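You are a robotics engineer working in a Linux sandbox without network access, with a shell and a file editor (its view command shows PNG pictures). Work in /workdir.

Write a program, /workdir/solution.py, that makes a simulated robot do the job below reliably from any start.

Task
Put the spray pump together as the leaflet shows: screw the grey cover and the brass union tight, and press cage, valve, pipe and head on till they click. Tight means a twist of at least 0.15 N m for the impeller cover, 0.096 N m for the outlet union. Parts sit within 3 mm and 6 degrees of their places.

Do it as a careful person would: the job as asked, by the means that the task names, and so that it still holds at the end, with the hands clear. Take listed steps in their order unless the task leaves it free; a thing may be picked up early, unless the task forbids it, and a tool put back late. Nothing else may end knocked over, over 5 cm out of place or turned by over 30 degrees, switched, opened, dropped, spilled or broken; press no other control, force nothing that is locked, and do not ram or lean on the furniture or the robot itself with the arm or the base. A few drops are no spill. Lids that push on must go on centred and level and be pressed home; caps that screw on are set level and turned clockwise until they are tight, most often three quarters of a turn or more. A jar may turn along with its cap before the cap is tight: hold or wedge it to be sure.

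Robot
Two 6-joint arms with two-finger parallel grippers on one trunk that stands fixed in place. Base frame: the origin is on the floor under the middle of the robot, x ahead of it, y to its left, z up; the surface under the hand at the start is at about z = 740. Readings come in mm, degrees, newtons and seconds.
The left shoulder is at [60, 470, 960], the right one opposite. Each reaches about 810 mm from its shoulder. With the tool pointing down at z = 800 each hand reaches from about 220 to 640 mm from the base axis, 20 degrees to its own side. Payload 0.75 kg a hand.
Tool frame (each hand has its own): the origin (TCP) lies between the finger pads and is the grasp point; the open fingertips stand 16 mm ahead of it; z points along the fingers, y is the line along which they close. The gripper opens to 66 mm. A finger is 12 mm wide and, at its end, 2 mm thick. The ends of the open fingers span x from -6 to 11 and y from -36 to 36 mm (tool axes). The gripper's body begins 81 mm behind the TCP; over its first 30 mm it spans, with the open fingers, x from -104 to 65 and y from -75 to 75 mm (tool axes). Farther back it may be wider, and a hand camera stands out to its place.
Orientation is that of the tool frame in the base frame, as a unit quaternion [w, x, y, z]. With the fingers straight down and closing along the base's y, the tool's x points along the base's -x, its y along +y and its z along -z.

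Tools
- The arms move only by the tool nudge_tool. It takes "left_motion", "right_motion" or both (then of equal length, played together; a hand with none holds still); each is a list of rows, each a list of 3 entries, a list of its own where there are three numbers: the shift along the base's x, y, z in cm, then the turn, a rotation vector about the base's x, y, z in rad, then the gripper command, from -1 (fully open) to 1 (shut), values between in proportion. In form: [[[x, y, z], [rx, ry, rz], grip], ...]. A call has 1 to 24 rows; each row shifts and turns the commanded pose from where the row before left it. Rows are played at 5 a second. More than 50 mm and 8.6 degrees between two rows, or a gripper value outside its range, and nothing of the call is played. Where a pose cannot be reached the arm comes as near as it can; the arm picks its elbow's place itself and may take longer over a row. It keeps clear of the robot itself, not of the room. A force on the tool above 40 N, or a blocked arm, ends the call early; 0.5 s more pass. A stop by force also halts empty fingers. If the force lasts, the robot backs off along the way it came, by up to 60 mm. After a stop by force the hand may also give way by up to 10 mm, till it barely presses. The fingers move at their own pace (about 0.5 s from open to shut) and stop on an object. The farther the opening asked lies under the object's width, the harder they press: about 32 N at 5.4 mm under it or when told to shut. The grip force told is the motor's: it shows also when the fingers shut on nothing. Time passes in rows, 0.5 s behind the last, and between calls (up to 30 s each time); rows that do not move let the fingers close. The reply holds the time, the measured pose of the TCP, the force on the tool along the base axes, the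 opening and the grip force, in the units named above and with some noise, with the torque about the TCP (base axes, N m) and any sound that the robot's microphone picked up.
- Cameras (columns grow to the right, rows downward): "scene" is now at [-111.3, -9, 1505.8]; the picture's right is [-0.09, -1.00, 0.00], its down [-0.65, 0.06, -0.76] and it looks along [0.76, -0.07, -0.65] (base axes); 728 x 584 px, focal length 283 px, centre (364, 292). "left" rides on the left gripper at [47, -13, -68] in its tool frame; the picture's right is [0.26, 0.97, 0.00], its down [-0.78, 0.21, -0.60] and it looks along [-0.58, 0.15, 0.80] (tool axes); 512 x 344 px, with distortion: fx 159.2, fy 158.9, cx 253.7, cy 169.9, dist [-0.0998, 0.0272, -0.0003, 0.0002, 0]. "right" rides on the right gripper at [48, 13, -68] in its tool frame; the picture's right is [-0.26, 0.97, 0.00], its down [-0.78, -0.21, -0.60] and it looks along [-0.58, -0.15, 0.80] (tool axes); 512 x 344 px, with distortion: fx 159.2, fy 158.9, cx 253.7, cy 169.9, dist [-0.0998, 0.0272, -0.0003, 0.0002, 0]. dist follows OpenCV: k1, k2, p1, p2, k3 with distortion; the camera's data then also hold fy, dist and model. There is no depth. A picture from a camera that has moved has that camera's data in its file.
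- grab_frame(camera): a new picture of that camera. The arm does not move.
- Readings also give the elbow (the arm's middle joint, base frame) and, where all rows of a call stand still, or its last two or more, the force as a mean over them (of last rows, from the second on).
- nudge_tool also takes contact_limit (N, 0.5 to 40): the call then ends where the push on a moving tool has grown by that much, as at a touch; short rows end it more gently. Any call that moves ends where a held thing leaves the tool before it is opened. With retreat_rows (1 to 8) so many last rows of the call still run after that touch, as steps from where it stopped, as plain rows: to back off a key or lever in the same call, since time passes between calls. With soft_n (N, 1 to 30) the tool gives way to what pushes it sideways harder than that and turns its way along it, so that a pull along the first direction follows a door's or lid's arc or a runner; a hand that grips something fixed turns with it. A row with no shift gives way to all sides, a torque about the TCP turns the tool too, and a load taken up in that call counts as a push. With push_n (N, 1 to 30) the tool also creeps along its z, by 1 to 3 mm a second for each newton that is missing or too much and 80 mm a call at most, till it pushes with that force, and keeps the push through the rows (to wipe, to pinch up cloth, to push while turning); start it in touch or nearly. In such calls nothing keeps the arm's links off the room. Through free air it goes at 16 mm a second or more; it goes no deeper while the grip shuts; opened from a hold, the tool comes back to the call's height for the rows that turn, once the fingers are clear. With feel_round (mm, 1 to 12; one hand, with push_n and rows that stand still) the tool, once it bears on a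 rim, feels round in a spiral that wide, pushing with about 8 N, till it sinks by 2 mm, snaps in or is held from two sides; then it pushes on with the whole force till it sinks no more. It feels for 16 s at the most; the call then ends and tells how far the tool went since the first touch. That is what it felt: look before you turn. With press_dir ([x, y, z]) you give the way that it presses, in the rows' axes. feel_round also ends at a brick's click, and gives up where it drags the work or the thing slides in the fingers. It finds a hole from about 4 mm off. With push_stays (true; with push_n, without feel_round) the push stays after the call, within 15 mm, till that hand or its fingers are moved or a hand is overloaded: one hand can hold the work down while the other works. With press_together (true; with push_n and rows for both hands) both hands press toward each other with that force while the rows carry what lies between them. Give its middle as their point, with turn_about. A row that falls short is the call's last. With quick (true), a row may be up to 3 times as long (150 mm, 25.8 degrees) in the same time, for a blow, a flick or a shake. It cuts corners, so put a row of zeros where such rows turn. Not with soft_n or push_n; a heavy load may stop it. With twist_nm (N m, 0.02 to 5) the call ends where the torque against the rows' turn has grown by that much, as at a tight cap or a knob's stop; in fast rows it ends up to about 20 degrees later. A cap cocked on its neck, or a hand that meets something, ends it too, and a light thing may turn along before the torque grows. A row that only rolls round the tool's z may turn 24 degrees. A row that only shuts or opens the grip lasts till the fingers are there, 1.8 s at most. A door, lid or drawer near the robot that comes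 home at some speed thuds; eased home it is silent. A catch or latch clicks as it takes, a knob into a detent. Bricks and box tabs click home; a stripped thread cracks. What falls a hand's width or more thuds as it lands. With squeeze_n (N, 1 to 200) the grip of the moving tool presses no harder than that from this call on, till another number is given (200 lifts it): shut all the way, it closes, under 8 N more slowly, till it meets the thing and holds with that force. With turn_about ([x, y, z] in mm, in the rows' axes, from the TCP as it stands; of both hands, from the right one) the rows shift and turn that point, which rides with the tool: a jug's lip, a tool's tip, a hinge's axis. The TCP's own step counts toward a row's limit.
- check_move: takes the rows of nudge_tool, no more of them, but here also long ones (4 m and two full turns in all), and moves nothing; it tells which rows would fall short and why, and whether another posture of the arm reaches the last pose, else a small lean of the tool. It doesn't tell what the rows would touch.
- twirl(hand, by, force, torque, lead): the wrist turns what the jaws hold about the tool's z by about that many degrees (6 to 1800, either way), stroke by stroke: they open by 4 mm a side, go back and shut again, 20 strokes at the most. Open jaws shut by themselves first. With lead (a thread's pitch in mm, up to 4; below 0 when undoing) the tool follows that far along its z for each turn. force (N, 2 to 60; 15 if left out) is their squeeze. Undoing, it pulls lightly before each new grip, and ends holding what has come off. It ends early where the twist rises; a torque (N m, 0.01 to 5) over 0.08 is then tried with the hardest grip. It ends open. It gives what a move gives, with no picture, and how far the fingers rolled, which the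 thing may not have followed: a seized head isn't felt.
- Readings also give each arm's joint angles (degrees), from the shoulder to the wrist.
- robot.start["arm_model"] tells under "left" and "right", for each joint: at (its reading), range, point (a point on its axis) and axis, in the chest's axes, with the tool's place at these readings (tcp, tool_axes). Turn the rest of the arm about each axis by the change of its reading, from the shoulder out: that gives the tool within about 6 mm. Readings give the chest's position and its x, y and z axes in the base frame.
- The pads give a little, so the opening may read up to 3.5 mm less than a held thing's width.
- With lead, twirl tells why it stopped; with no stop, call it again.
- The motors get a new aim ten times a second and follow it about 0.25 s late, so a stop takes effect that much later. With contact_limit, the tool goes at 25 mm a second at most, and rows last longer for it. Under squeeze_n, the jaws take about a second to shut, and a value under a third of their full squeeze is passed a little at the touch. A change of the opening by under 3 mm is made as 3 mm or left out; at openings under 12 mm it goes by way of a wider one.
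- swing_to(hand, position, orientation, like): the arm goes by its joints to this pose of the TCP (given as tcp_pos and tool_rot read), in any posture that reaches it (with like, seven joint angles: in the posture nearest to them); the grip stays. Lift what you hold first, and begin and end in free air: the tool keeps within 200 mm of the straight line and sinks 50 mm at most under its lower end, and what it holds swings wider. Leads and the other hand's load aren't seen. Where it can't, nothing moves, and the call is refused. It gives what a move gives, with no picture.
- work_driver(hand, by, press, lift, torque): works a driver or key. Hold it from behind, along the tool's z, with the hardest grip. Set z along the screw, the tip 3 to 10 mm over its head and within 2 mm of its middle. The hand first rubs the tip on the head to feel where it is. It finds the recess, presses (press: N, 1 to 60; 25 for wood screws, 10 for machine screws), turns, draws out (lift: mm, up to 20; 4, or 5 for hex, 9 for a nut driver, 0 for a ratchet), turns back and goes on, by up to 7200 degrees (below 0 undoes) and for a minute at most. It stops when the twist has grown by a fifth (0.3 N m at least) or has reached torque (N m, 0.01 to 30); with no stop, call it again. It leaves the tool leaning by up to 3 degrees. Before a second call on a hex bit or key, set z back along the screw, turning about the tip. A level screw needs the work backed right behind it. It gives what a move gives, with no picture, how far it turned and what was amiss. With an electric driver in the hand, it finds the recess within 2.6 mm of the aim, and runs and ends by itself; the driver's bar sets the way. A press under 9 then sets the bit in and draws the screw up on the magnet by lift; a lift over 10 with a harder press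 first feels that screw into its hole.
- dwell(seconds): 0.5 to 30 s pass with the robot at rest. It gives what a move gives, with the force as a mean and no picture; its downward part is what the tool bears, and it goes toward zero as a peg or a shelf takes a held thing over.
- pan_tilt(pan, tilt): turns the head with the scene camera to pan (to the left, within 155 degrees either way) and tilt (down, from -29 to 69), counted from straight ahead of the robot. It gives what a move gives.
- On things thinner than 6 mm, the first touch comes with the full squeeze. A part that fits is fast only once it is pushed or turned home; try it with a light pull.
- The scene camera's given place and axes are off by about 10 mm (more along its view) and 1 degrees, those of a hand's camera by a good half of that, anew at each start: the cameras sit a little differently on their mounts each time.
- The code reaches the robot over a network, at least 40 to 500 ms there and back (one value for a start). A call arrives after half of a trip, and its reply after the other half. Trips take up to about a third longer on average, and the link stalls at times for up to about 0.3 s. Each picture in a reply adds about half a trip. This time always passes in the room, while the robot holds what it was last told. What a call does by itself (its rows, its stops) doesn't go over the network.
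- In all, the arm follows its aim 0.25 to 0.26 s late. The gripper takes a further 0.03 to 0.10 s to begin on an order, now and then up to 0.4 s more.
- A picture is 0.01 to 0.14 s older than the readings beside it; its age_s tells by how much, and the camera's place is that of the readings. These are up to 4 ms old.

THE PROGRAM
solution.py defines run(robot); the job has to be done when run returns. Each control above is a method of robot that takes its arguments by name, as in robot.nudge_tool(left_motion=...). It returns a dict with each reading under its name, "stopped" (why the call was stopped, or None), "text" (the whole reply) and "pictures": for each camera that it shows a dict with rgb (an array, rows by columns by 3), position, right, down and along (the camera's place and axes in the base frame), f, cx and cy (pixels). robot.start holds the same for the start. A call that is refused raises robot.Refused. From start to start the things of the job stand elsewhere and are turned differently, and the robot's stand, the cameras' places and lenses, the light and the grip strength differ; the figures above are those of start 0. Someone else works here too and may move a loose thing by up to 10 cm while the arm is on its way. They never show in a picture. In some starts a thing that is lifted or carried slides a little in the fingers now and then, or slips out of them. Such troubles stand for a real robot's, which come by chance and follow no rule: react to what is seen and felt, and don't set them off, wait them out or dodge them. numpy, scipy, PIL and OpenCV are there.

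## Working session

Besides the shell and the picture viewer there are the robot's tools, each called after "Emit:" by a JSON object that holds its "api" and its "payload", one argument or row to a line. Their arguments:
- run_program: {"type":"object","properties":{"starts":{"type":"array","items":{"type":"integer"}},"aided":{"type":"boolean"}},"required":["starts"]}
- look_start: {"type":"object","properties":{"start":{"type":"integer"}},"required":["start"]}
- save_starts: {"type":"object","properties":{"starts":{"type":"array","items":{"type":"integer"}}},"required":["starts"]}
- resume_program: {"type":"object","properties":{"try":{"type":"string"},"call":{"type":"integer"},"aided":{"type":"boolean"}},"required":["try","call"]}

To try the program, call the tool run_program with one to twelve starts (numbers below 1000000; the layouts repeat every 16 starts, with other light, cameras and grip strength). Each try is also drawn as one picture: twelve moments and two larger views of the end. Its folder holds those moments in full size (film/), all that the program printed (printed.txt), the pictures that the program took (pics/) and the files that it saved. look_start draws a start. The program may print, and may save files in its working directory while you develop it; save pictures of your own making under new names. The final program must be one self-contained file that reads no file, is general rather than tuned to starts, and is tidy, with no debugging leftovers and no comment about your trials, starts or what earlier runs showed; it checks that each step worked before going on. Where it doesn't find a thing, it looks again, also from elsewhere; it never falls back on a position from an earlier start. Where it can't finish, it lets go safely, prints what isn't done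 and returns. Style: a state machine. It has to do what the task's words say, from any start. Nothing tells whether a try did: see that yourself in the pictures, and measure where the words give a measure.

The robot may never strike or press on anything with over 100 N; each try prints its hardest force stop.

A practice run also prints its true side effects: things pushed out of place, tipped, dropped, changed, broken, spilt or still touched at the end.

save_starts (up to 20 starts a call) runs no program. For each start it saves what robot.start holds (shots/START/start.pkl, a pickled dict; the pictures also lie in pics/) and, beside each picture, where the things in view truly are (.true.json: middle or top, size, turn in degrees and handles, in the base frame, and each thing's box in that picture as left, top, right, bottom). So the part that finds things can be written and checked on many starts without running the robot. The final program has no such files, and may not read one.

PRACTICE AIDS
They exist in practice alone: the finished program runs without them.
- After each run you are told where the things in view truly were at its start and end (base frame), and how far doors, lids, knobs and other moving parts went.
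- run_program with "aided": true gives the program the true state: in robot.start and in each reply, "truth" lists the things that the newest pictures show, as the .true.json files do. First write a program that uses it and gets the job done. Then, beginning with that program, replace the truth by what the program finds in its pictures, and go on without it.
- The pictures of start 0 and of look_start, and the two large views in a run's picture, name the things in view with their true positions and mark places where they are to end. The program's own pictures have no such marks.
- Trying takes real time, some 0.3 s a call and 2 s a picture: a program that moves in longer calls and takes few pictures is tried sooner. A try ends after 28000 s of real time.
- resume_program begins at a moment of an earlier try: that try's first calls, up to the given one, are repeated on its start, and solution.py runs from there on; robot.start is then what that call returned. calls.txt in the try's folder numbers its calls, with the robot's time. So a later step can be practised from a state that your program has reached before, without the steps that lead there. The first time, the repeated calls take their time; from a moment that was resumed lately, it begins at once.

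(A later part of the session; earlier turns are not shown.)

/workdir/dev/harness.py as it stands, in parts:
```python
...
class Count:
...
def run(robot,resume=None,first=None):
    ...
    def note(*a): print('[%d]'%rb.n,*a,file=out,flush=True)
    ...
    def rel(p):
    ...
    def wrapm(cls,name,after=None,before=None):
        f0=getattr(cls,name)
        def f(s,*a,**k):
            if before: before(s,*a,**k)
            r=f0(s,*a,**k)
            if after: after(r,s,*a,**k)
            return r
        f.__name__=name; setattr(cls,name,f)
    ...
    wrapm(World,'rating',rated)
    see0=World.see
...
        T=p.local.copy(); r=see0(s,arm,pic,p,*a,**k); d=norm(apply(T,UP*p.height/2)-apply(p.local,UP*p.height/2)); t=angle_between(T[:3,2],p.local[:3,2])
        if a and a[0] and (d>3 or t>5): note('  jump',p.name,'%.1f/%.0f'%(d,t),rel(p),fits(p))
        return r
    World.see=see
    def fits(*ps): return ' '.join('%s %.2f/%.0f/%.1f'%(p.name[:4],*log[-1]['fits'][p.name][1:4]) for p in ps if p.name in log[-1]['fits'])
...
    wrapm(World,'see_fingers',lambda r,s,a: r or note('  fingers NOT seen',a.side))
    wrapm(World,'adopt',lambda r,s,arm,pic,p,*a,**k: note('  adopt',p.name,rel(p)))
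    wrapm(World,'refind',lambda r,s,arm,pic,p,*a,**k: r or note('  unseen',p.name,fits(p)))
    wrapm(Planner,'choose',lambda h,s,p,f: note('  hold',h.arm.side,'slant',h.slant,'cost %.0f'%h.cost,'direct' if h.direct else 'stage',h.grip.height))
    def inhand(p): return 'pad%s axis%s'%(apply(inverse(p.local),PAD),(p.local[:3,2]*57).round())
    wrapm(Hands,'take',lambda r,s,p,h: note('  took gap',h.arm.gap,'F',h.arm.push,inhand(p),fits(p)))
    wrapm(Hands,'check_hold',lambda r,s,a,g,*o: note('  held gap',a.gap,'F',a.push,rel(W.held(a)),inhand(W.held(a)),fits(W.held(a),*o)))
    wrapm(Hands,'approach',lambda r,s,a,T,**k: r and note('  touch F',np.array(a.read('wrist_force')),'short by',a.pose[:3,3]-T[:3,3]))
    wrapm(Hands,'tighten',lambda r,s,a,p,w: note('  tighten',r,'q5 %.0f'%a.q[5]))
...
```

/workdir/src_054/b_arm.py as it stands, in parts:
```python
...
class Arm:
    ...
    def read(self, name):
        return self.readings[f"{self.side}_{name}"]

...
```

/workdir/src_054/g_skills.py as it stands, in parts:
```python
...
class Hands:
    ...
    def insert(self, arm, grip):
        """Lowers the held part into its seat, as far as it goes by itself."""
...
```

Emit:
{"api": "run_program", "payload": {
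  "starts": [33,45,63,51,66,68,69,71,72,73,75,76],
  "aided": true
}}

```text
start 33: the program crashed; ended at 1044 s after 554 calls; force stops 0; side effects: none; picture: runs/054_start33/film.png
truly, at the start (base frame, mm): pump body middle [547.0, -74.0, 771.0], turned -175.0 degrees; impeller middle [515.0, 83.0, 774.0], turned 177.0 degrees; seal ring middle [524.0, 199.0, 763.0], turned -94.0 degrees; coarse filter ring middle [650.0, 69.0, 753.0], turned 165.0 degrees; fine filter ring middle [635.0, 195.0, 755.0], turned 24.0 degrees; impeller cover middle [541.0, 310.0, 769.0], turned 59.0 degrees; filter cage middle [625.0, 271.0, 765.0], turned -77.0 degrees; outlet union middle [535.0, -162.0, 753.0], turned 172.0 degrees; check valve middle [510.0, -345.0, 751.0], turned -75.0 degrees; riser pipe middle [597.0, -211.0, 783.0], turned -90.0 degrees; spray head middle [562.0, -307.0, 764.0], turned -83.0 degrees; filter board middle [565.0, 196.0, 752.0], turned -94.0 degrees; riser board middle [559.0, -249.0, 750.0], turned -90.0 degrees
truly, at the end (base frame, mm): pump body middle [306.0, -3.0, 771.0], turned -82.0 degrees; coarse filter ring middle [303.0, 18.0, 815.0], turned 7.0 degrees; fine filter ring middle [302.0, 19.0, 828.0], turned 61.0 degrees; impeller cover middle [303.0, 19.0, 815.0], turned -8.0 degrees; filter cage middle [303.0, 19.0, 824.0], turned -128.0 degrees; outlet union middle [535.0, -162.0, 753.0], turned 172.0 degrees; check valve middle [510.0, -345.0, 751.0], turned -75.0 degrees; riser pipe middle [597.0, -211.0, 783.0], turned -90.0 degrees; spray head middle [562.0, -307.0, 764.0], turned -83.0 degrees; riser board middle [559.0, -249.0, 750.0], turned -90.0 degrees; pump leaflet middle [788.0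, -72.0, 873.0], turned -90.0 degrees; filter board middle [566.0, 194.0, 752.0], turned -93.0 degrees
cover: turned by 740 degrees to a twist of 0.53 N m
Traceback (most recent call last):
  File "solution.py", line 3, in run
    def run(robot): harness.run(robot)
                    ~~~~~~~~~~~^^^^^^^
  File "/workdir/dev/harness.py", line 89, in run
    try: J.run()
         ~~~~~^^
  File "/workdir/dev/sol.py", line 1823, in run
    state = state()
  File "/workdir/dev/harness.py", line 83, in f
    try: return f0(s)
                ~~^^^
  File "/workdir/dev/sol.py", line 1872, in locate
    self.hands.tell_ends(part)
    ~~~~~~~~~~~~~~~~~~~~^^^^^^
  File "/workdir/dev/sol.py", line 1543, in tell_ends
    odds += self.world.weigh_ends(arm, part)
            ~~~~~~~~~~~~~~~~~~~~~^^^^^^^^^^^
  File "/workdir/dev/sol.py", line 965, in weigh_ends
    self.see(arm, picture, part, doubted=True)
    ~~~~~~~~^^^^^^^^^^^^^^^^^^^^^^^^^^^^^^^^^^
TypeError: run.<locals>.see() got an unexpected keyword argument 'doubted'

start 45: the program crashed; ended at 950 s after 556 calls; force stops 0; side effects: none; picture: runs/054_start45/film.png
truly, at the start (base frame, mm): pump body middle [574.0, -93.0, 771.0], turned 66.0 degrees; impeller middle [503.0, 54.0, 774.0], turned -92.0 degrees; seal ring middle [505.0, 133.0, 763.0], turned -92.0 degrees; coarse filter ring middle [603.0, 27.0, 756.0], turned -178.0 degrees; fine filter ring middle [637.0, 111.0, 753.0], turned 89.0 degrees; impeller cover middle [472.0, 245.0, 767.0], turned 17.0 degrees; filter cage middle [608.0, 262.0, 762.0], turned 158.0 degrees; outlet union middle [551.0, -312.0, 762.0], turned 155.0 degrees; check valve middle [472.0, -400.0, 751.0], turned 93.0 degrees; riser pipe middle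 [596.0, -263.0, 783.0], turned -92.0 degrees; spray head middle [642.0, -381.0, 755.0], turned -16.0 degrees; riser board middle [556.0, -300.0, 750.0], turned -92.0 degrees; filter board middle [547.0, 132.0, 752.0], turned -92.0 degrees
truly, at the end (base frame, mm): pump body middle [301.0, 1.0, 771.0], turned -109.0 degrees; seal ring middle [309.0, 22.0, 794.0], turned -167.0 degrees; coarse filter ring middle [309.0, 22.0, 815.0], turned 78.0 degrees; fine filter ring middle [308.0, 22.0, 828.0], turned -33.0 degrees; impeller cover middle [309.0, 22.0, 815.0], turned -61.0 degrees; filter cage middle [309.0, 22.0, 824.0], turned 137.0 degrees; outlet union middle [551.0, -312.0, 762.0], turned 155.0 degrees; check valve middle [472.0, -400.0, 751.0], turned 93.0 degrees; riser pipe middle [596.0, -263.0, 783.0], turned -92.0 degrees; spray head middle [642.0, -381.0, 755.0], turned -16.0 degrees; riser board middle [556.0, -300.0, 750.0], turned -92.0 degrees; pump leaflet middle [803.0, -111.0, 873.0], turned -82.0 degrees; filter board middle [544.0, 136.0, 752.0], turned -93.0 degrees; folded yellow t-shirt middle [570.0, 726.0, 750.0], turned -91.0 degrees
cover: turned by 743 degrees to a twist of 0.52 N m
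Traceback (most recent call last):
  File "solution.py", line 3, in run
    def run(robot): harness.run(robot)
                    ~~~~~~~~~~~^^^^^^^
  File "/workdir/dev/harness.py", line 89, in run
    try: J.run()
         ~~~~~^^
  File "/workdir/dev/sol.py", line 1823, in run
    state = state()
  File "/workdir/dev/harness.py", line 83, in f
    try: return f0(s)
                ~~^^^
  File "/workdir/dev/sol.py", line 1872, in locate
    self.hands.tell_ends(part)
    ~~~~~~~~~~~~~~~~~~~~^^^^^^
  File "/workdir/dev/sol.py", line 1543, in tell_ends
    odds += self.world.weigh_ends(arm, part)
            ~~~~~~~~~~~~~~~~~~~~~^^^^^^^^^^^
  File "/workdir/dev/sol.py", line 965, in weigh_ends
    self.see(arm, picture, part, doubted=True)
    ~~~~~~~~^^^^^^^^^^^^^^^^^^^^^^^^^^^^^^^^^^
TypeError: run.<locals>.see() got an unexpected keyword argument 'doubted'

start 63: the program crashed; ended at 914 s after 573 calls; force stops 0; side effects: none; picture: runs/054_start63/film.png
truly, at the start (base frame, mm): pump body middle [559.0, -48.0, 771.0], turned 131.0 degrees; impeller middle [553.0, 112.0, 774.0], turned 179.0 degrees; seal ring middle [517.0, 186.0, 763.0], turned -90.0 degrees; coarse filter ring middle [622.0, 155.0, 756.0], turned 169.0 degrees; fine filter ring middle [465.0, 90.0, 752.0], turned 20.0 degrees; impeller cover middle [497.0, 320.0, 766.0], turned -139.0 degrees; filter cage middle [605.0, 304.0, 765.0], turned -28.0 degrees; outlet union middle [553.0, -210.0, 762.0], turned 165.0 degrees; check valve middle [468.0, -244.0, 753.0], turned 90.0 degrees; riser pipe middle [591.0, -211.0, 783.0], turned -82.0 degrees; spray head middle [506.0, -289.0, 764.0], turned 56.0 degrees; riser board middle [558.0, -254.0, 750.0],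 turned -82.0 degrees; filter board middle [559.0, 186.0, 752.0], turned -90.0 degrees
truly, at the end (base frame, mm): pump body middle [296.0, 7.0, 771.0], turned -85.0 degrees; seal ring middle [294.0, 29.0, 794.0], turned -149.0 degrees; coarse filter ring middle [294.0, 29.0, 815.0], turned 22.0 degrees; fine filter ring middle [294.0, 29.0, 828.0], turned -66.0 degrees; impeller cover middle [294.0, 29.0, 815.0], turned -134.0 degrees; filter cage middle [294.0, 29.0, 824.0], turned 180.0 degrees; outlet union middle [553.0, -210.0, 762.0], turned 165.0 degrees; check valve middle [468.0, -244.0, 753.0], turned 90.0 degrees; riser pipe middle [591.0, -211.0, 783.0], turned -82.0 degrees; spray head middle [506.0, -289.0, 764.0], turned 56.0 degrees; riser board middle [558.0, -254.0, 750.0], turned -82.0 degrees; filter board middle [559.0, 184.0, 752.0], turned -89.0 degrees; pump leaflet middle [799.0, 14.0, 873.0], turned -92.0 degrees
cover: turned by 727 degrees to a twist of 0.50 N m
Traceback (most recent call last):
  File "solution.py", line 3, in run
    def run(robot): harness.run(robot)
                    ~~~~~~~~~~~^^^^^^^
  File "/workdir/dev/harness.py", line 89, in run
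    try: J.run()
         ~~~~~^^
  File "/workdir/dev/sol.py", line 1823, in run
    state = state()
  File "/workdir/dev/harness.py", line 83, in f
    try: return f0(s)
                ~~^^^
  File "/workdir/dev/sol.py", line 1872, in locate
    self.hands.tell_ends(part)
    ~~~~~~~~~~~~~~~~~~~~^^^^^^
  File "/workdir/dev/sol.py", line 1543, in tell_ends
    odds += self.world.weigh_ends(arm, part)
            ~~~~~~~~~~~~~~~~~~~~~^^^^^^^^^^^
  File "/workdir/dev/sol.py", line 965, in weigh_ends
    self.see(arm, picture, part, doubted=True)
    ~~~~~~~~^^^^^^^^^^^^^^^^^^^^^^^^^^^^^^^^^^
TypeError: run.<locals>.see() got an unexpected keyword argument 'doubted'

start 51: the program crashed; ended at 958 s after 532 calls; force stops 0; side effects: none; picture: runs/054_start51/film.png
truly, at the start (base frame, mm): pump body middle [593.0, -44.0, 771.0], turned 16.0 degrees; impeller middle [481.0, 110.0, 774.0], turned -2.0 degrees; seal ring middle [517.0, 186.0, 763.0], turned -90.0 degrees; coarse filter ring middle [592.0, 68.0, 756.0], turned -97.0 degrees; fine filter ring middle [579.0, 202.0, 755.0], turned 101.0 degrees; impeller cover middle [517.0, 269.0, 769.0], turned -90.0 degrees; filter cage middle [596.0, 285.0, 765.0], turned -59.0 degrees; outlet union middle [548.0, -190.0, 762.0], turned 163.0 degrees; check valve middle [498.0, -336.0, 753.0], turned 158.0 degrees; riser pipe middle [597.0, -211.0, 783.0], turned -90.0 degrees; spray head middle [557.0, -314.0, 764.0], turned 60.0 degrees; filter board middle [559.0, 186.0, 752.0], turned -90.0 degrees; riser board middle [559.0, -249.0, 750.0], turned -90.0 degrees
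truly, at the end (base frame, mm): pump body middle [306.0, -8.0, 771.0], turned -75.0 degrees; seal ring middle [301.0, 14.0, 794.0], turned -134.0 degrees; coarse filter ring middle [301.0, 13.0, 815.0], turned -163.0 degrees; fine filter ring middle [301.0, 13.0, 828.0], turned 71.0 degrees; impeller cover middle [301.0, 13.0, 815.0], turned -129.0 degrees; filter cage middle [301.0, 13.0, 824.0], turned -111.0 degrees; outlet union middle [548.0, -190.0, 762.0], turned 163.0 degrees; check valve middle [498.0, -336.0, 753.0], turned 158.0 degrees; riser pipe middle [597.0, -211.0, 783.0], turned -90.0 degrees; spray head middle [557.0, -314.0, 764.0], turned 60.0 degrees; riser board middle [559.0, -249.0, 750.0], turned -90.0 degrees; filter board middle [557.0, 185.0, 752.0], turned -90.0 degrees; pump leaflet middle [816.0, 48.0, 873.0], turned -96.0 degrees
cover: turned by 726 degrees to a twist of 0.58 N m
Traceback (most recent call last):
  File "solution.py", line 3, in run
    def run(robot): harness.run(robot)
                    ~~~~~~~~~~~^^^^^^^
  File "/workdir/dev/harness.py", line 89, in run
    try: J.run()
         ~~~~~^^
  File "/workdir/dev/sol.py", line 1823, in run
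    state = state()
  File "/workdir/dev/harness.py", line 83, in f
    try: return f0(s)
                ~~^^^
  File "/workdir/dev/sol.py", line 1872, in locate
    self.hands.tell_ends(part)
    ~~~~~~~~~~~~~~~~~~~~^^^^^^
  File "/workdir/dev/sol.py", line 1543, in tell_ends
    odds += self.world.weigh_ends(arm, part)
            ~~~~~~~~~~~~~~~~~~~~~^^^^^^^^^^^
  File "/workdir/dev/sol.py", line 965, in weigh_ends
    self.see(arm, picture, part, doubted=True)
    ~~~~~~~~^^^^^^^^^^^^^^^^^^^^^^^^^^^^^^^^^^
TypeError: run.<locals>.see() got an unexpected keyword argument 'doubted'

start 66: the program crashed; ended at 1268 s after 731 calls; force stops 0; side effects: none; picture: runs/054_start66/film.png
truly, at the start (base frame, mm): pump body middle [534.0, -98.0, 771.0], turned -13.0 degrees; impeller middle [450.0, 46.0, 754.0], turned -44.0 degrees; seal ring middle [517.0, 186.0, 763.0], turned -90.0 degrees; coarse filter ring middle [590.0, 167.0, 756.0], turned 61.0 degrees; fine filter ring middle [462.0, 111.0, 752.0], turned 84.0 degrees; impeller cover middle [466.0, 287.0, 767.0], turned 172.0 degrees; filter cage middle [583.0, 266.0, 765.0], turned 172.0 degrees; outlet union middle [502.0, -256.0, 762.0], turned -158.0 degrees; check valve middle [492.0, -316.0, 760.0], turned -91.0 degrees; riser pipe middle [591.0, -215.0, 783.0], turned -87.0 degrees; spray head middle [591.0, -319.0, 764.0], turned 89.0 degrees; riser board middle [555.0, -255.0, 750.0], turned -87.0 degrees; filter board middle [559.0, 186.0, 752.0], turned -90.0 degrees
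truly, at the end (base frame, mm): pump body middle [306.0, -3.0, 771.0], turned -83.0 degrees; seal ring middle [303.0, 18.0, 794.0], turned -163.0 degrees; coarse filter ring middle [303.0, 18.0, 815.0], turned 28.0 degrees; fine filter ring middle [303.0, 18.0, 828.0], turned 46.0 degrees; impeller cover middle [303.0, 19.0, 815.0], turned 42.0 degrees; filter cage middle [303.0, 19.0, 824.0], turned 142.0 degrees; outlet union middle [502.0, -256.0, 762.0], turned -158.0 degrees; check valve middle [492.0, -316.0, 760.0], turned -91.0 degrees; riser pipe middle [591.0, -215.0, 783.0], turned -87.0 degrees; spray head middle [591.0, -319.0, 764.0], turned 89.0 degrees; riser board middle [555.0, -255.0, 750.0], turned -87.0 degrees; pump leaflet middle [812.0, -105.0, 873.0], turned -92.0 degrees; filter board middle [559.0, 182.0, 752.0], turned -90.0 degrees
seal: it is not to be seen at its seat
cover: turned by 729 degrees to a twist of 0.52 N m
white ring: it is no longer where it was
Traceback (most recent call last):
  File "solution.py", line 3, in run
    def run(robot): harness.run(robot)
                    ~~~~~~~~~~~^^^^^^^
  File "/workdir/dev/harness.py", line 89, in run
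    try: J.run()
         ~~~~~^^
  File "/workdir/dev/sol.py", line 1823, in run
    state = state()
  File "/workdir/dev/harness.py", line 83, in f
    try: return f0(s)
                ~~^^^
  File "/workdir/dev/sol.py", line 1872, in locate
    self.hands.tell_ends(part)
    ~~~~~~~~~~~~~~~~~~~~^^^^^^
  File "/workdir/dev/sol.py", line 1543, in tell_ends
    odds += self.world.weigh_ends(arm, part)
            ~~~~~~~~~~~~~~~~~~~~~^^^^^^^^^^^
  File "/workdir/dev/sol.py", line 965, in weigh_ends
    self.see(arm, picture, part, doubted=True)
    ~~~~~~~~^^^^^^^^^^^^^^^^^^^^^^^^^^^^^^^^^^
TypeError: run.<locals>.see() got an unexpected keyword argument 'doubted'

start 68: the program crashed; ended at 893 s after 557 calls; force stops 0; side effects: none; picture: runs/054_start68/film.png
truly, at the start (base frame, mm): pump body middle [550.0, -69.0, 771.0], turned 30.0 degrees; impeller middle [507.0, 121.0, 774.0], turned -96.0 degrees; seal ring middle [515.0, 201.0, 763.0], turned -96.0 degrees; coarse filter ring middle [590.0, 112.0, 756.0], turned -96.0 degrees; fine filter ring middle [582.0, 199.0, 755.0], turned -105.0 degrees; impeller cover middle [531.0, 312.0, 769.0], turned 16.0 degrees; filter cage middle [642.0, 265.0, 765.0], turned 49.0 degrees; outlet union middle [549.0, -229.0, 762.0], turned 88.0 degrees; check valve middle [412.0, -280.0, 751.0], turned -8.0 degrees; riser pipe middle [590.0, -194.0, 783.0], turned -89.0 degrees; spray head middle [622.0, -296.0, 764.0], turned -9.0 degrees; riser board middle [552.0, -232.0, 750.0], turned -89.0 degrees
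truly, at the end (base frame, mm): pump body middle [303.0, 1.0, 771.0], turned -89.0 degrees; seal ring middle [303.0, 23.0, 794.0], turned -148.0 degrees; coarse filter ring middle [303.0, 22.0, 815.0], turned 139.0 degrees; fine filter ring middle [303.0, 22.0, 828.0], turned -103.0 degrees; impeller cover middle [303.0, 23.0, 815.0], turned -17.0 degrees; filter cage middle [303.0, 23.0, 824.0], turned -2.0 degrees; outlet union middle [549.0, -229.0, 762.0], turned 88.0 degrees; check valve middle [412.0, -280.0, 751.0], turned -8.0 degrees; riser pipe middle [590.0, -194.0, 783.0], turned -89.0 degrees; spray head middle [548.0, -271.0, 764.0], turned -12.0 degrees; riser board middle [552.0, -232.0, 750.0], turned -89.0 degrees; pump leaflet middle [826.0, -140.0, 873.0], turned -91.0 degrees; filter board middle [557.0, 195.0, 752.0], turned -96.0 degrees
cover: turned by 730 degrees to a twist of 0.54 N m
Traceback (most recent call last):
  File "solution.py", line 3, in run
    def run(robot): harness.run(robot)
                    ~~~~~~~~~~~^^^^^^^
  File "/workdir/dev/harness.py", line 89, in run
    try: J.run()
         ~~~~~^^
  File "/workdir/dev/sol.py", line 1823, in run
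    state = state()
  File "/workdir/dev/harness.py", line 83, in f
    try: return f0(s)
                ~~^^^
  File "/workdir/dev/sol.py", line 1872, in locate
    self.hands.tell_ends(part)
    ~~~~~~~~~~~~~~~~~~~~^^^^^^
  File "/workdir/dev/sol.py", line 1543, in tell_ends
    odds += self.world.weigh_ends(arm, part)
            ~~~~~~~~~~~~~~~~~~~~~^^^^^^^^^^^
  File "/workdir/dev/sol.py", line 965, in weigh_ends
    self.see(arm, picture, part, doubted=True)
    ~~~~~~~~^^^^^^^^^^^^^^^^^^^^^^^^^^^^^^^^^^
TypeError: run.<locals>.see() got an unexpected keyword argument 'doubted'

start 69: the program crashed; ended at 1043 s after 567 calls; force stops 0; side effects: none; picture: runs/054_start69/film.png
truly, at the start (base frame, mm): pump body middle [601.0, -80.0, 771.0], turned -21.0 degrees; impeller middle [546.0, 102.0, 774.0], turned -60.0 degrees; seal ring middle [517.0, 186.0, 763.0], turned -90.0 degrees; coarse filter ring middle [592.0, 169.0, 756.0], turned -82.0 degrees; fine filter ring middle [475.0, 100.0, 755.0], turned -81.0 degrees; impeller cover middle [517.0, 269.0, 769.0], turned -90.0 degrees; filter cage middle [614.0, 287.0, 765.0], turned 110.0 degrees; outlet union middle [641.0, -219.0, 753.0], turned -144.0 degrees; check valve middle [564.0, -266.0, 760.0], turned -54.0 degrees; riser pipe middle [592.0, -220.0, 783.0], turned -87.0 degrees; spray head middle [572.0, -318.0, 764.0], turned -84.0 degrees; riser board middle [556.0, -260.0, 750.0], turned -87.0 degrees; filter board middle [559.0, 186.0, 752.0], turned -90.0 degrees
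truly, at the end (base frame, mm): pump body middle [312.0, 0.0, 771.0], turned -89.0 degrees; seal ring middle [312.0, 22.0, 794.0], turned -141.0 degrees; coarse filter ring middle [312.0, 22.0, 815.0], turned -99.0 degrees; fine filter ring middle [312.0, 22.0, 828.0], turned -100.0 degrees; impeller cover middle [311.0, 22.0, 815.0], turned -134.0 degrees; filter cage middle [311.0, 22.0, 824.0], turned 61.0 degrees; outlet union middle [641.0, -219.0, 753.0], turned -144.0 degrees; check valve middle [564.0, -266.0, 760.0], turned -54.0 degrees; riser pipe middle [592.0, -220.0, 783.0], turned -87.0 degrees; spray head middle [572.0, -318.0, 764.0], turned -84.0 degrees; riser board middle [556.0, -260.0, 750.0], turned -87.0 degrees; pump leaflet middle [790.0, -21.0, 873.0], turned -90.0 degrees; filter board middle [559.0, 180.0, 752.0], turned -90.0 degrees
cover: turned by 754 degrees to a twist of 0.47 N m
Traceback (most recent call last):
  File "solution.py", line 3, in run
    def run(robot): harness.run(robot)
                    ~~~~~~~~~~~^^^^^^^
  File "/workdir/dev/harness.py", line 89, in run
    try: J.run()
         ~~~~~^^
  File "/workdir/dev/sol.py", line 1823, in run
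    state = state()
  File "/workdir/dev/harness.py", line 83, in f
    try: return f0(s)
                ~~^^^
  File "/workdir/dev/sol.py", line 1872, in locate
    self.hands.tell_ends(part)
    ~~~~~~~~~~~~~~~~~~~~^^^^^^
  File "/workdir/dev/sol.py", line 1543, in tell_ends
    odds += self.world.weigh_ends(arm, part)
            ~~~~~~~~~~~~~~~~~~~~~^^^^^^^^^^^
  File "/workdir/dev/sol.py", line 965, in weigh_ends
    self.see(arm, picture, part, doubted=True)
    ~~~~~~~~^^^^^^^^^^^^^^^^^^^^^^^^^^^^^^^^^^
TypeError: run.<locals>.see() got an unexpected keyword argument 'doubted'

start 71: the program crashed; ended at 889 s after 560 calls; force stops 0; side effects: none; picture: runs/054_start71/film.png
truly, at the start (base frame, mm): pump body middle [509.0, -32.0, 771.0], turned 136.0 degrees; impeller middle [485.0, 84.0, 774.0], turned -166.0 degrees; seal ring middle [516.0, 181.0, 763.0], turned -92.0 degrees; coarse filter ring middle [639.0, 80.0, 756.0], turned 136.0 degrees; fine filter ring middle [600.0, 178.0, 755.0], turned -92.0 degrees; impeller cover middle [508.0, 258.0, 769.0], turned -88.0 degrees; filter cage middle [625.0, 290.0, 765.0], turned 6.0 degrees; outlet union middle [499.0, -187.0, 762.0], turned -162.0 degrees; check valve middle [509.0, -246.0, 760.0], turned 44.0 degrees; riser pipe middle [607.0, -217.0, 783.0], turned -98.0 degrees; spray head middle [570.0, -268.0, 764.0], turned -9.0 degrees; riser board middle [564.0, -249.0, 750.0], turned -98.0 degrees; filter board middle [558.0, 179.0, 752.0], turned -92.0 degrees
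truly, at the end (base frame, mm): pump body middle [296.0, 2.0, 771.0], turned -85.0 degrees; seal ring middle [294.0, 24.0, 794.0], turned -143.0 degrees; coarse filter ring middle [294.0, 24.0, 815.0], turned 32.0 degrees; fine filter ring middle [294.0, 24.0, 828.0], turned -122.0 degrees; impeller cover middle [294.0, 24.0, 815.0], turned -107.0 degrees; filter cage middle [294.0, 24.0, 824.0], turned -44.0 degrees; outlet union middle [499.0, -187.0, 762.0], turned -162.0 degrees; check valve middle [509.0, -246.0, 760.0], turned 44.0 degrees; riser pipe middle [607.0, -217.0, 783.0], turned -98.0 degrees; spray head middle [570.0, -268.0, 764.0], turned -9.0 degrees; riser board middle [564.0, -249.0, 750.0], turned -98.0 degrees; filter board middle [557.0, 177.0, 752.0], turned -92.0 degrees; pump leaflet middle [801.0, 37.0, 873.0], turned -89.0 degrees
cover: turned by 729 degrees to a twist of 0.53 N m
Traceback (most recent call last):
  File "solution.py", line 3, in run
    def run(robot): harness.run(robot)
                    ~~~~~~~~~~~^^^^^^^
  File "/workdir/dev/harness.py", line 89, in run
    try: J.run()
         ~~~~~^^
  File "/workdir/dev/sol.py", line 1823, in run
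    state = state()
  File "/workdir/dev/harness.py", line 83, in f
    try: return f0(s)
                ~~^^^
  File "/workdir/dev/sol.py", line 1872, in locate
    self.hands.tell_ends(part)
    ~~~~~~~~~~~~~~~~~~~~^^^^^^
  File "/workdir/dev/sol.py", line 1543, in tell_ends
    odds += self.world.weigh_ends(arm, part)
            ~~~~~~~~~~~~~~~~~~~~~^^^^^^^^^^^
  File "/workdir/dev/sol.py", line 965, in weigh_ends
    self.see(arm, picture, part, doubted=True)
    ~~~~~~~~^^^^^^^^^^^^^^^^^^^^^^^^^^^^^^^^^^
TypeError: run.<locals>.see() got an unexpected keyword argument 'doubted'

start 72: the program crashed; ended at 829 s after 579 calls; force stops 0; side effects: none; picture: runs/054_start72/film.png
truly, at the start (base frame, mm): pump body middle [594.0, -25.0, 771.0], turned -9.0 degrees; impeller middle [486.0, 113.0, 774.0], turned 138.0 degrees; seal ring middle [515.0, 197.0, 763.0], turned -87.0 degrees; coarse filter ring middle [639.0, 135.0, 756.0], turned 51.0 degrees; fine filter ring middle [629.0, 207.0, 755.0], turned -86.0 degrees; impeller cover middle [528.0, 302.0, 769.0], turned 89.0 degrees; filter cage middle [630.0, 295.0, 765.0], turned -161.0 degrees; outlet union middle [498.0, -261.0, 762.0], turned 96.0 degrees; check valve middle [536.0, -143.0, 751.0], turned -105.0 degrees; riser pipe middle [597.0, -211.0, 783.0], turned -90.0 degrees; spray head middle [567.0, -306.0, 764.0], turned -61.0 degrees; riser board middle [559.0, -249.0, 750.0], turned -90.0 degrees; filter board middle [557.0, 199.0, 752.0], turned -87.0 degrees
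truly, at the end (base frame, mm): pump body middle [312.0, -3.0, 771.0], turned -83.0 degrees; seal ring middle [310.0, 19.0, 794.0], turned -136.0 degrees; coarse filter ring middle [310.0, 19.0, 815.0], turned -33.0 degrees; fine filter ring middle [310.0, 19.0, 828.0], turned -121.0 degrees; impeller cover middle [309.0, 19.0, 815.0], turned 34.0 degrees; filter cage middle [309.0, 19.0, 824.0], turned 149.0 degrees; outlet union middle [498.0, -261.0, 762.0], turned 96.0 degrees; check valve middle [536.0, -143.0, 751.0], turned -105.0 degrees; riser pipe middle [597.0, -211.0, 783.0], turned -90.0 degrees; spray head middle [567.0, -306.0, 764.0], turned -61.0 degrees; riser board middle [559.0, -249.0, 750.0], turned -90.0 degrees; filter board middle [556.0, 197.0, 752.0], turned -87.0 degrees; pump leaflet middle [787.0, -16.0, 873.0], turned -88.0 degrees
cover: turned by 728 degrees to a twist of 0.62 N m
Traceback (most recent call last):
  File "solution.py", line 3, in run
    def run(robot): harness.run(robot)
                    ~~~~~~~~~~~^^^^^^^
  File "/workdir/dev/harness.py", line 89, in run
    try: J.run()
         ~~~~~^^
  File "/workdir/dev/sol.py", line 1823, in run
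    state = state()
  File "/workdir/dev/harness.py", line 83, in f
    try: return f0(s)
                ~~^^^
  File "/workdir/dev/sol.py", line 1872, in locate
    self.hands.tell_ends(part)
    ~~~~~~~~~~~~~~~~~~~~^^^^^^
  File "/workdir/dev/sol.py", line 1543, in tell_ends
    odds += self.world.weigh_ends(arm, part)
            ~~~~~~~~~~~~~~~~~~~~~^^^^^^^^^^^
  File "/workdir/dev/sol.py", line 965, in weigh_ends
    self.see(arm, picture, part, doubted=True)
    ~~~~~~~~^^^^^^^^^^^^^^^^^^^^^^^^^^^^^^^^^^
TypeError: run.<locals>.see() got an unexpected keyword argument 'doubted'

start 73: the program crashed; ended at 878 s after 551 calls; force stops 0; side effects: none; picture: runs/054_start73/film.png
truly, at the start (base frame, mm): pump body middle [525.0, -53.0, 771.0], turned 122.0 degrees; impeller middle [503.0, 116.0, 774.0], turned -96.0 degrees; seal ring middle [511.0, 195.0, 763.0], turned -96.0 degrees; coarse filter ring middle [637.0, 111.0, 754.0], turned -110.0 degrees; fine filter ring middle [576.0, 187.0, 755.0], turned 38.0 degrees; impeller cover middle [479.0, 281.0, 769.0], turned -169.0 degrees; filter cage middle [637.0, 315.0, 761.0], turned -110.0 degrees; outlet union middle [502.0, -252.0, 762.0], turned -136.0 degrees; check valve middle [615.0, -303.0, 760.0], turned -3.0 degrees; riser pipe middle [606.0, -234.0, 783.0], turned -106.0 degrees; spray head middle [561.0, -302.0, 764.0], turned 112.0 degrees; riser board middle [559.0, -261.0, 750.0], turned -106.0 degrees; folded yellow t-shirt middle [570.0, 776.0, 750.0], turned -91.0 degrees
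truly, at the end (base frame, mm): pump body middle [312.0, -9.0, 771.0], turned -89.0 degrees; seal ring middle [311.0, 14.0, 794.0], turned -153.0 degrees; coarse filter ring middle [312.0, 14.0, 815.0], turned 106.0 degrees; fine filter ring middle [312.0, 14.0, 828.0], turned 12.0 degrees; impeller cover middle [311.0, 13.0, 815.0], turned 130.0 degrees; filter cage middle [311.0, 13.0, 824.0], turned 178.0 degrees; outlet union middle [502.0, -252.0, 762.0], turned -136.0 degrees; check valve middle [615.0, -303.0, 760.0], turned -3.0 degrees; riser pipe middle [606.0, -234.0, 783.0], turned -106.0 degrees; spray head middle [561.0, -302.0, 764.0], turned 112.0 degrees; riser board middle [559.0, -261.0, 750.0], turned -106.0 degrees; filter board middle [551.0, 190.0, 752.0], turned -96.0 degrees; pump leaflet middle [810.0, 6.0, 873.0], turned -87.0 degrees
cover: turned by 729 degrees to a twist of 0.57 N m
Traceback (most recent call last):
  File "solution.py", line 3, in run
    def run(robot): harness.run(robot)
                    ~~~~~~~~~~~^^^^^^^
  File "/workdir/dev/harness.py", line 89, in run
    try: J.run()
         ~~~~~^^
  File "/workdir/dev/sol.py", line 1823, in run
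    state = state()
  File "/workdir/dev/harness.py", line 83, in f
    try: return f0(s)
                ~~^^^
  File "/workdir/dev/sol.py", line 1872, in locate
    self.hands.tell_ends(part)
    ~~~~~~~~~~~~~~~~~~~~^^^^^^
  File "/workdir/dev/sol.py", line 1543, in tell_ends
    odds += self.world.weigh_ends(arm, part)
            ~~~~~~~~~~~~~~~~~~~~~^^^^^^^^^^^
  File "/workdir/dev/sol.py", line 965, in weigh_ends
    self.see(arm, picture, part, doubted=True)
    ~~~~~~~~^^^^^^^^^^^^^^^^^^^^^^^^^^^^^^^^^^
TypeError: run.<locals>.see() got an unexpected keyword argument 'doubted'

start 75: the program crashed; ended at 1033 s after 687 calls; force stops 0; side effects: none; picture: runs/054_start75/film.png
truly, at the start (base frame, mm): pump body middle [587.0, -41.0, 771.0], turned -39.0 degrees; impeller middle [546.0, 79.0, 774.0], turned 28.0 degrees; seal ring middle [509.0, 177.0, 763.0], turned -87.0 degrees; coarse filter ring middle [631.0, 65.0, 756.0], turned 171.0 degrees; fine filter ring middle [630.0, 198.0, 755.0], turned -1.0 degrees; impeller cover middle [505.0, 260.0, 769.0], turned -87.0 degrees; filter cage middle [587.0, 290.0, 765.0], turned 32.0 degrees; outlet union middle [608.0, -240.0, 762.0], turned -89.0 degrees; check valve middle [633.0, -317.0, 753.0], turned 3.0 degrees; riser pipe middle [585.0, -196.0, 783.0], turned -78.0 degrees; spray head middle [486.0, -166.0, 755.0], turned -80.0 degrees; riser board middle [556.0, -241.0, 750.0], turned -78.0 degrees; filter board middle [551.0, 179.0, 752.0], turned -87.0 degrees
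truly, at the end (base frame, mm): pump body middle [317.0, 0.0, 771.0], turned -87.0 degrees; seal ring middle [316.0, 21.0, 794.0], turned -137.0 degrees; coarse filter ring middle [316.0, 22.0, 815.0], turned -165.0 degrees; fine filter ring middle [316.0, 22.0, 828.0], turned -27.0 degrees; impeller cover middle [316.0, 22.0, 815.0], turned -145.0 degrees; filter cage middle [316.0, 22.0, 824.0], turned -18.0 degrees; outlet union middle [608.0, -240.0, 762.0], turned -89.0 degrees; check valve middle [633.0, -317.0, 753.0], turned 3.0 degrees; riser pipe middle [585.0, -196.0, 783.0], turned -78.0 degrees; spray head middle [486.0, -166.0, 755.0], turned -80.0 degrees; riser board middle [556.0, -241.0, 750.0], turned -78.0 degrees; pump leaflet middle [795.0, -122.0, 873.0], turned -90.0 degrees; filter board middle [550.0, 175.0, 752.0], turned -87.0 degrees
cover: turned by 727 degrees to a twist of 0.54 N m
Traceback (most recent call last):
  File "solution.py", line 3, in run
    def run(robot): harness.run(robot)
                    ~~~~~~~~~~~^^^^^^^
  File "/workdir/dev/harness.py", line 89, in run
    try: J.run()
         ~~~~~^^
  File "/workdir/dev/sol.py", line 1823, in run
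    state = state()
  File "/workdir/dev/harness.py", line 83, in f
    try: return f0(s)
                ~~^^^
  File "/workdir/dev/sol.py", line 1872, in locate
    self.hands.tell_ends(part)
    ~~~~~~~~~~~~~~~~~~~~^^^^^^
  File "/workdir/dev/sol.py", line 1543, in tell_ends
    odds += self.world.weigh_ends(arm, part)
            ~~~~~~~~~~~~~~~~~~~~~^^^^^^^^^^^
  File "/workdir/dev/sol.py", line 965, in weigh_ends
    self.see(arm, picture, part, doubted=True)
    ~~~~~~~~^^^^^^^^^^^^^^^^^^^^^^^^^^^^^^^^^^
TypeError: run.<locals>.see() got an unexpected keyword argument 'doubted'

start 76: the program crashed; ended at 857 s after 561 calls; force stops 0; side effects: none; picture: runs/054_start76/film.png
truly, at the start (base frame, mm): pump body middle [509.0, -56.0, 771.0], turned 177.0 degrees; impeller middle [557.0, 130.0, 774.0], turned -93.0 degrees; seal ring middle [517.0, 186.0, 763.0], turned -90.0 degrees; coarse filter ring middle [625.0, 163.0, 756.0], turned -165.0 degrees; fine filter ring middle [653.0, 267.0, 752.0], turned -89.0 degrees; impeller cover middle [466.0, 280.0, 767.0], turned -116.0 degrees; filter cage middle [573.0, 277.0, 765.0], turned 178.0 degrees; outlet union middle [420.0, -415.0, 753.0], turned -130.0 degrees; check valve middle [552.0, -189.0, 760.0], turned -120.0 degrees; riser pipe middle [597.0, -211.0, 783.0], turned -90.0 degrees; spray head middle [538.0, -314.0, 764.0], turned -139.0 degrees; riser board middle [559.0, -249.0, 750.0], turned -90.0 degrees; filter board middle [559.0, 186.0, 752.0], turned -90.0 degrees
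truly, at the end (base frame, mm): pump body middle [316.0, -8.0, 771.0], turned -81.0 degrees; seal ring middle [313.0, 14.0, 794.0], turned -134.0 degrees; coarse filter ring middle [313.0, 13.0, 815.0], turned -118.0 degrees; fine filter ring middle [313.0, 14.0, 828.0], turned 141.0 degrees; impeller cover middle [312.0, 14.0, 815.0], turned -144.0 degrees; filter cage middle [312.0, 14.0, 824.0], turned 148.0 degrees; outlet union middle [420.0, -415.0, 753.0], turned -130.0 degrees; check valve middle [552.0, -189.0, 760.0], turned -120.0 degrees; riser pipe middle [597.0, -211.0, 783.0], turned -90.0 degrees; spray head middle [538.0, -314.0, 764.0], turned -139.0 degrees; riser board middle [559.0, -249.0, 750.0], turned -90.0 degrees; filter board middle [557.0, 185.0, 752.0], turned -89.0 degrees
cover: turned by 738 degrees to a twist of 0.67 N m
Traceback (most recent call last):
  File "solution.py", line 3, in run
    def run(robot): harness.run(robot)
                    ~~~~~~~~~~~^^^^^^^
  File "/workdir/dev/harness.py", line 89, in run
    try: J.run()
         ~~~~~^^
  File "/workdir/dev/sol.py", line 1823, in run
    state = state()
  File "/workdir/dev/harness.py", line 83, in f
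    try: return f0(s)
                ~~^^^
  File "/workdir/dev/sol.py", line 1872, in locate
    self.hands.tell_ends(part)
    ~~~~~~~~~~~~~~~~~~~~^^^^^^
  File "/workdir/dev/sol.py", line 1543, in tell_ends
    odds += self.world.weigh_ends(arm, part)
            ~~~~~~~~~~~~~~~~~~~~~^^^^^^^^^^^
  File "/workdir/dev/sol.py", line 965, in weigh_ends
    self.see(arm, picture, part, doubted=True)
    ~~~~~~~~^^^^^^^^^^^^^^^^^^^^^^^^^^^^^^^^^^
TypeError: run.<locals>.see() got an unexpected keyword argument 'doubted'
```

```bash
cd /workdir; python3 - <<'E'
import re
p='dev/harness.py'; s=open(p).read()
s=s.replace("""    def see(s,arm,pic,p,*a):
        T=p.local.copy(); r=see0(s,arm,pic,p,*a);""","""    def see(s,arm,pic,p,*a,**k):
        T=p.local.copy(); r=see0(s,arm,pic,p,*a,**k);""")
s=s.replace("""    wrapm(World,'see_fingers'""","""    wrapm(World,'weigh_ends',lambda r,s,a,p: note('  ends %.2f'%r,rel(p)))
    wrapm(World,'turn_round',lambda r,s,p: note('  TURN ROUND',rel(p)))
    wrapm(World,'see_fingers'""")
open(p,'w').write(s)
E
cat dev/x_res.py; cat dev/res.txt; ls runs/054_start33/ck_*; ls runs/054_start45/ck_*;  grep -c . runs/054_start*/log.txt; grep -h TROUBLE runs/054_start*/log.txt | grep -v BUG
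```

```text
"resume from a checkpoint named in /workdir/dev/res.txt: 'RUN CALL LASTPART' lines, chosen by start number"
import harness,os,glob,re
from viz import *
def run(robot,first=None):
    s=os.getcwd().split('start')[-1]
    r,c,last=next(l.split() for l in open('/workdir/dev/res.txt') if l.split()[0].endswith('start'+s))
    def begin(J):
        J.__dict__.setdefault('body_moves',0); J.hands.__dict__.setdefault('last_seen',[])
        for p in J.steps: p.solids=SHAPES[p.name]
        J.steps=J.steps[:1+[p.name for p in J.steps].index(last.replace('_',' '))]
        return first(J) if first else J.next_step
    harness.run(robot,resume='/workdir/runs/%s/ck_%s.pkl'%(r,c),first=begin)
047_start40 132 white_ring
runs/054_start33/ck_149.pkl
runs/054_start33/ck_214.pkl
runs/054_start33/ck_322.pkl
runs/054_start33/ck_33.pkl
runs/054_start33/ck_427.pkl
runs/054_start33/ck_483.pkl
runs/054_start33/ck_546.pkl
runs/054_start33/ck_76.pkl
runs/054_start45/ck_146.pkl
runs/054_start45/ck_197.pkl
runs/054_start45/ck_29.pkl
runs/054_start45/ck_333.pkl
runs/054_start45/ck_403.pkl
runs/054_start45/ck_468.pkl
runs/054_start45/ck_548.pkl
runs/054_start45/ck_70.pkl
runs/054_start33/log.txt:183
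runs/054_start45/log.txt:177
runs/054_start51/log.txt:176
runs/054_start63/log.txt:174
runs/054_start66/log.txt:224
runs/054_start68/log.txt:180
runs/054_start69/log.txt:175
runs/054_start71/log.txt:176
runs/054_start72/log.txt:177
runs/054_start73/log.txt:192
runs/054_start75/log.txt:186
runs/054_start76/log.txt:172
[213] TROUBLE locate it is not to be seen at its seat
[557] TROUBLE fetch it is no longer where it was
```

```bash
cd /workdir; echo "054_start33 546 head" > dev/res.txt; cat > solution.py <<'E'
import sys; sys.path.insert(0,'/workdir/dev')
import x_res
def run(robot): x_res.run(robot)
E
grep -n "" runs/054_start66/log.txt | sed -n 50,75p | cut -c1-200;  grep -n "" runs/054_start66/log.txt | sed -n 150,185p | cut -c1-200
```

```text
50:[181]   took gap 4.2 F 8.7 pad[ 8.3 20.2  5.8] axis[ -0.  -1. -57.] seal 0.92/77/0.8
51:[183]   jump seal 3.8/4 est[520. 181. 807.]/16/77 true[516. 180. 806.]/13/-177 seal 0.86/58/2.0
52:[183]   held gap 4.2 F -1.9 est[520. 182. 807.]/16/76 true[516. 180. 806.]/13/-177 pad[ 5.5 22.1  6.3] axis[ -0.   3. -57.] seal 0.86/58/2.0
53:[183] INSERT seal t=326 cpu=37
54:[185]   held gap 4.2 F -1.9 est[  1.5 -10.8  94. ]/8 true[ 1.9 -9.6 95.2]/8 pad[ 5.6 22.1  4.8] axis[  1.   0. -57.] seal 0.79/60/1.2 body 0.66/228/2.3
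55:[202]   touch F [-3.   3.9  5.1] short by [-1.  -1.2  5.9]
56:[203]   held gap 4.2 F 5.1 est[-0.3 -1.2 62.6]/4 true[-0.1 -0.6 62.2]/5 pad[ 5.9 21.8  3.8] axis[  2.   1. -57.] seal 0.83/59/1.1 body 0.81/144/0.6
57:[206] LOCATE seal t=357 cpu=38
58:[208]   unseen body body 0.11/314/0.8
59:[208]   unseen seal seal 0.18/68/0.5
60:[210]   unseen body body 0.09/249/0.3
61:[210]   unseen seal seal 0.15/59/0.8
62:[213]   unseen body body 0.10/259/0.4
63:[213]   unseen seal seal 0.12/64/0.9
64:[213] TROUBLE locate it is not to be seen at its seat
65:[213] RECOVER seal est[ 0.  -0.  52.2]/0 true[  0.4 -18.   58.2]/21
66:[214] CHECK_BASE seal t=378 cpu=43
67:[216]   unseen body body 0.07/317/0.3
68:[218]   unseen body body 0.07/274/0.4
69:[222]   adopt body est[260. -20. 772.]/0/-105 true[254. -22. 771.]/0/-105
70:[222] LOCATE body t=400 cpu=47
71:[224]   adopt seal est[  3.3 -28.3  19.7]/0 true[  0.4 -18.   58.2]/21
72:[226]   adopt body est[260. -18. 771.]/0/-105 true[254. -22. 771.]/0/-105
73:[226] ASSESS body est[260. -18. 771.]/0/-105 true[254. -22. 771.]/0/-105
74:[226] FETCH body t=410 cpu=49
75:[226]   hold left slant 0 cost 1 stage 60.5
150:[557] TROUBLE fetch it is no longer where it was
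151:[557] RECOVER white ring est[ 702. -227.  757.]/19/-1 true[397. 172. 746.]/0/-3
152:[558] CHECK_BASE white ring t=970 cpu=70
153:[561] LOCATE white ring t=977 cpu=71
154:[586]   adopt white ring est[400. 175. 745.]/0/-70 true[397. 172. 746.]/0/-3
155:[586] ASSESS white ring est[400. 175. 745.]/0/-70 true[397. 172. 746.]/0/-3
156:[586] FETCH white ring t=1045 cpu=74
157:[586]   hold left slant 0 cost 1 direct 7.5
158:[603]     ! nudge_tool stopped in row 4 (left hand): the held thing left the tool; the commanded pose is now the measured one stopped in row 4 (left hand): the held thing left the tool; the comman
159:[605]   took gap 38.5 F 2.6 pad[-1.3  0.4  6.8] axis[  2.   1. -57.] whit 0.67/65/1.1
160:[607]   held gap 38.3 F -2.7 est[395. 177. 773.]/3/164 true[392. 176. 775.]/0/-4 pad[-1.7  1.   6.9] axis[  4.  -0. -57.] whit 0.64/66/1.6
161:[607] INSERT white ring t=1077 cpu=75
162:[609]   held gap 38.3 F 0.8 est[  2.3 -10.4 122.2]/1 true[  1.6  -7.5 125. ]/4 pad[-2.2  1.1  7.5] axis[  4.   0. -57.] whit 0.74/66/1.0 body 0.81/110/1.0 cove 0.67/50/1.3
163:[632]   jump white ring 2.6/8 est[-0.7  1.  92.2]/8 true[-0.4  2.5 93. ]/5 whit 0.73/60/1.7
164:[632]   held gap 38.3 F 0.4 est[-0.8  1.2 92. ]/8 true[-0.4  2.5 93. ]/5 pad[-1.   0.4  5.7] axis[ 12.   5. -56.] whit 0.73/60/1.7 body 0.85/121/0.6 cove 0.71/47/0.7
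165:[639] LOCATE white ring t=1120 cpu=76
166:[643] ASSESS white ring est[-0.7 -0.1 81.5]/2 true[-0.4  0.5 82. ]/0
167:[643] ACCEPT white ring t=1128 cpu=77
168:[643] CHECK_BASE cage t=1128 cpu=77
169:[643] LOCATE cage t=1128 cpu=77
170:[648]   adopt cage est[585. 265. 766.]/1/-117 true[584. 263. 765.]/0/82
171:[648] ASSESS cage est[585. 265. 766.]/1/-117 true[584. 263. 765.]/0/82
172:[648] FETCH cage t=1141 cpu=77
173:[648]   hold left slant 10 cost 1 direct 22
174:[665]   took gap 48.5 F 1.9 pad[ 0.8 -0.4 22. ] axis[-10.  -1. -56.] cage 0.84/58/0.4
175:[667]   held gap 48.5 F -3.2 est[584. 264. 803.]/1/-108 true[583. 263. 801.]/1/81 pad[ 0.9 -0.2 22.1] axis[-10.  -1. -56.] cage 0.80/59/0.4
176:[667] INSERT cage t=1168 cpu=78
177:[669]   held gap 48.5 F -0.9 est[ -0.6  -0.6 126.4]/0 true[  0.6   0.5 126. ]/1 pad[ 0.8 -0.2 22.1] axis[-10.  -1. -56.] cage 0.90/58/0.3 body 0.84/120/0.4 cove 0.91/34/1.3
178:[702]   held gap 48.5 F 0.1 est[-2.  -0.7 88.5]/1 true[-1.4  0.5 88. ]/1 pad[ 0.8 -0.3 22.1] axis[-10.  -1. -56.] cage 0.96/58/0.1 body 0.89/113/0.6 cove 0.89/30/0.6
179:[711]   touch F [-3.6  5.2  7. ] short by [-0.2 -0.2  1.5]
180:[712]     press 6 [ 1.2 -1.9  9.4] [305.1  20.3 843.6]
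181:[713]     press 10 [0.1 0.  6.8] [305.   19.6 843.7]
182:[714]     press 14 [ 0.3 -0.5 13.5] [304.9  19.9 843.6]
183:[715]     press 18 [ 0.1  0.5 17.9] [305.   20.  843.6]
184:[716]     ! nudge_tool  heard: snap
185:[716]     press 22 [ 1.5 -1.7 20.1] [305.1  20.3 842.5]
```

Emit:
{"api": "resume_program", "payload": {
  "try": "054_start33",
  "call": 546,
  "aided": true
}}

```text
start 33: the program ran to its end; ended at 2075 s after 590 calls; force stops 0; side effects: none; picture: runs/055_start33/film.png
truly, at the start (base frame, mm): pump body middle [547.0, -74.0, 771.0], turned -175.0 degrees; impeller middle [515.0, 83.0, 774.0], turned 177.0 degrees; seal ring middle [524.0, 199.0, 763.0], turned -94.0 degrees; coarse filter ring middle [650.0, 69.0, 753.0], turned 165.0 degrees; fine filter ring middle [635.0, 195.0, 755.0], turned 24.0 degrees; impeller cover middle [541.0, 310.0, 769.0], turned 59.0 degrees; filter cage middle [625.0, 271.0, 765.0], turned -77.0 degrees; outlet union middle [535.0, -162.0, 753.0], turned 172.0 degrees; check valve middle [510.0, -345.0, 751.0], turned -75.0 degrees; riser pipe middle [597.0, -211.0, 783.0], turned -90.0 degrees; spray head middle [562.0, -307.0, 764.0], turned -83.0 degrees; filter board middle [565.0, 196.0, 752.0], turned -94.0 degrees; riser board middle [559.0, -249.0, 750.0], turned -90.0 degrees
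truly, at the end (base frame, mm): pump body middle [312.0, -11.0, 771.0], turned -91.0 degrees; coarse filter ring middle [312.0, 10.0, 815.0], turned -2.0 degrees; fine filter ring middle [312.0, 11.0, 828.0], turned 52.0 degrees; impeller cover middle [312.0, 11.0, 815.0], turned -17.0 degrees; filter cage middle [312.0, 11.0, 824.0], turned -137.0 degrees; outlet union middle [311.0, -54.0, 804.0], turned 180.0 degrees; check valve middle [310.0, -54.0, 829.0], turned -14.0 degrees; riser pipe middle [310.0, -55.0, 872.0], turned -61.0 degrees; spray head middle [309.0, -55.0, 909.0], turned 38.0 degrees; riser board middle [555.0, -254.0, 750.0], turned -88.0 degrees; filter board middle [566.0, 194.0, 752.0], turned -93.0 degrees
union: turned by 1198 degrees to a twist of 0.30 N m
The pump is put together.
```

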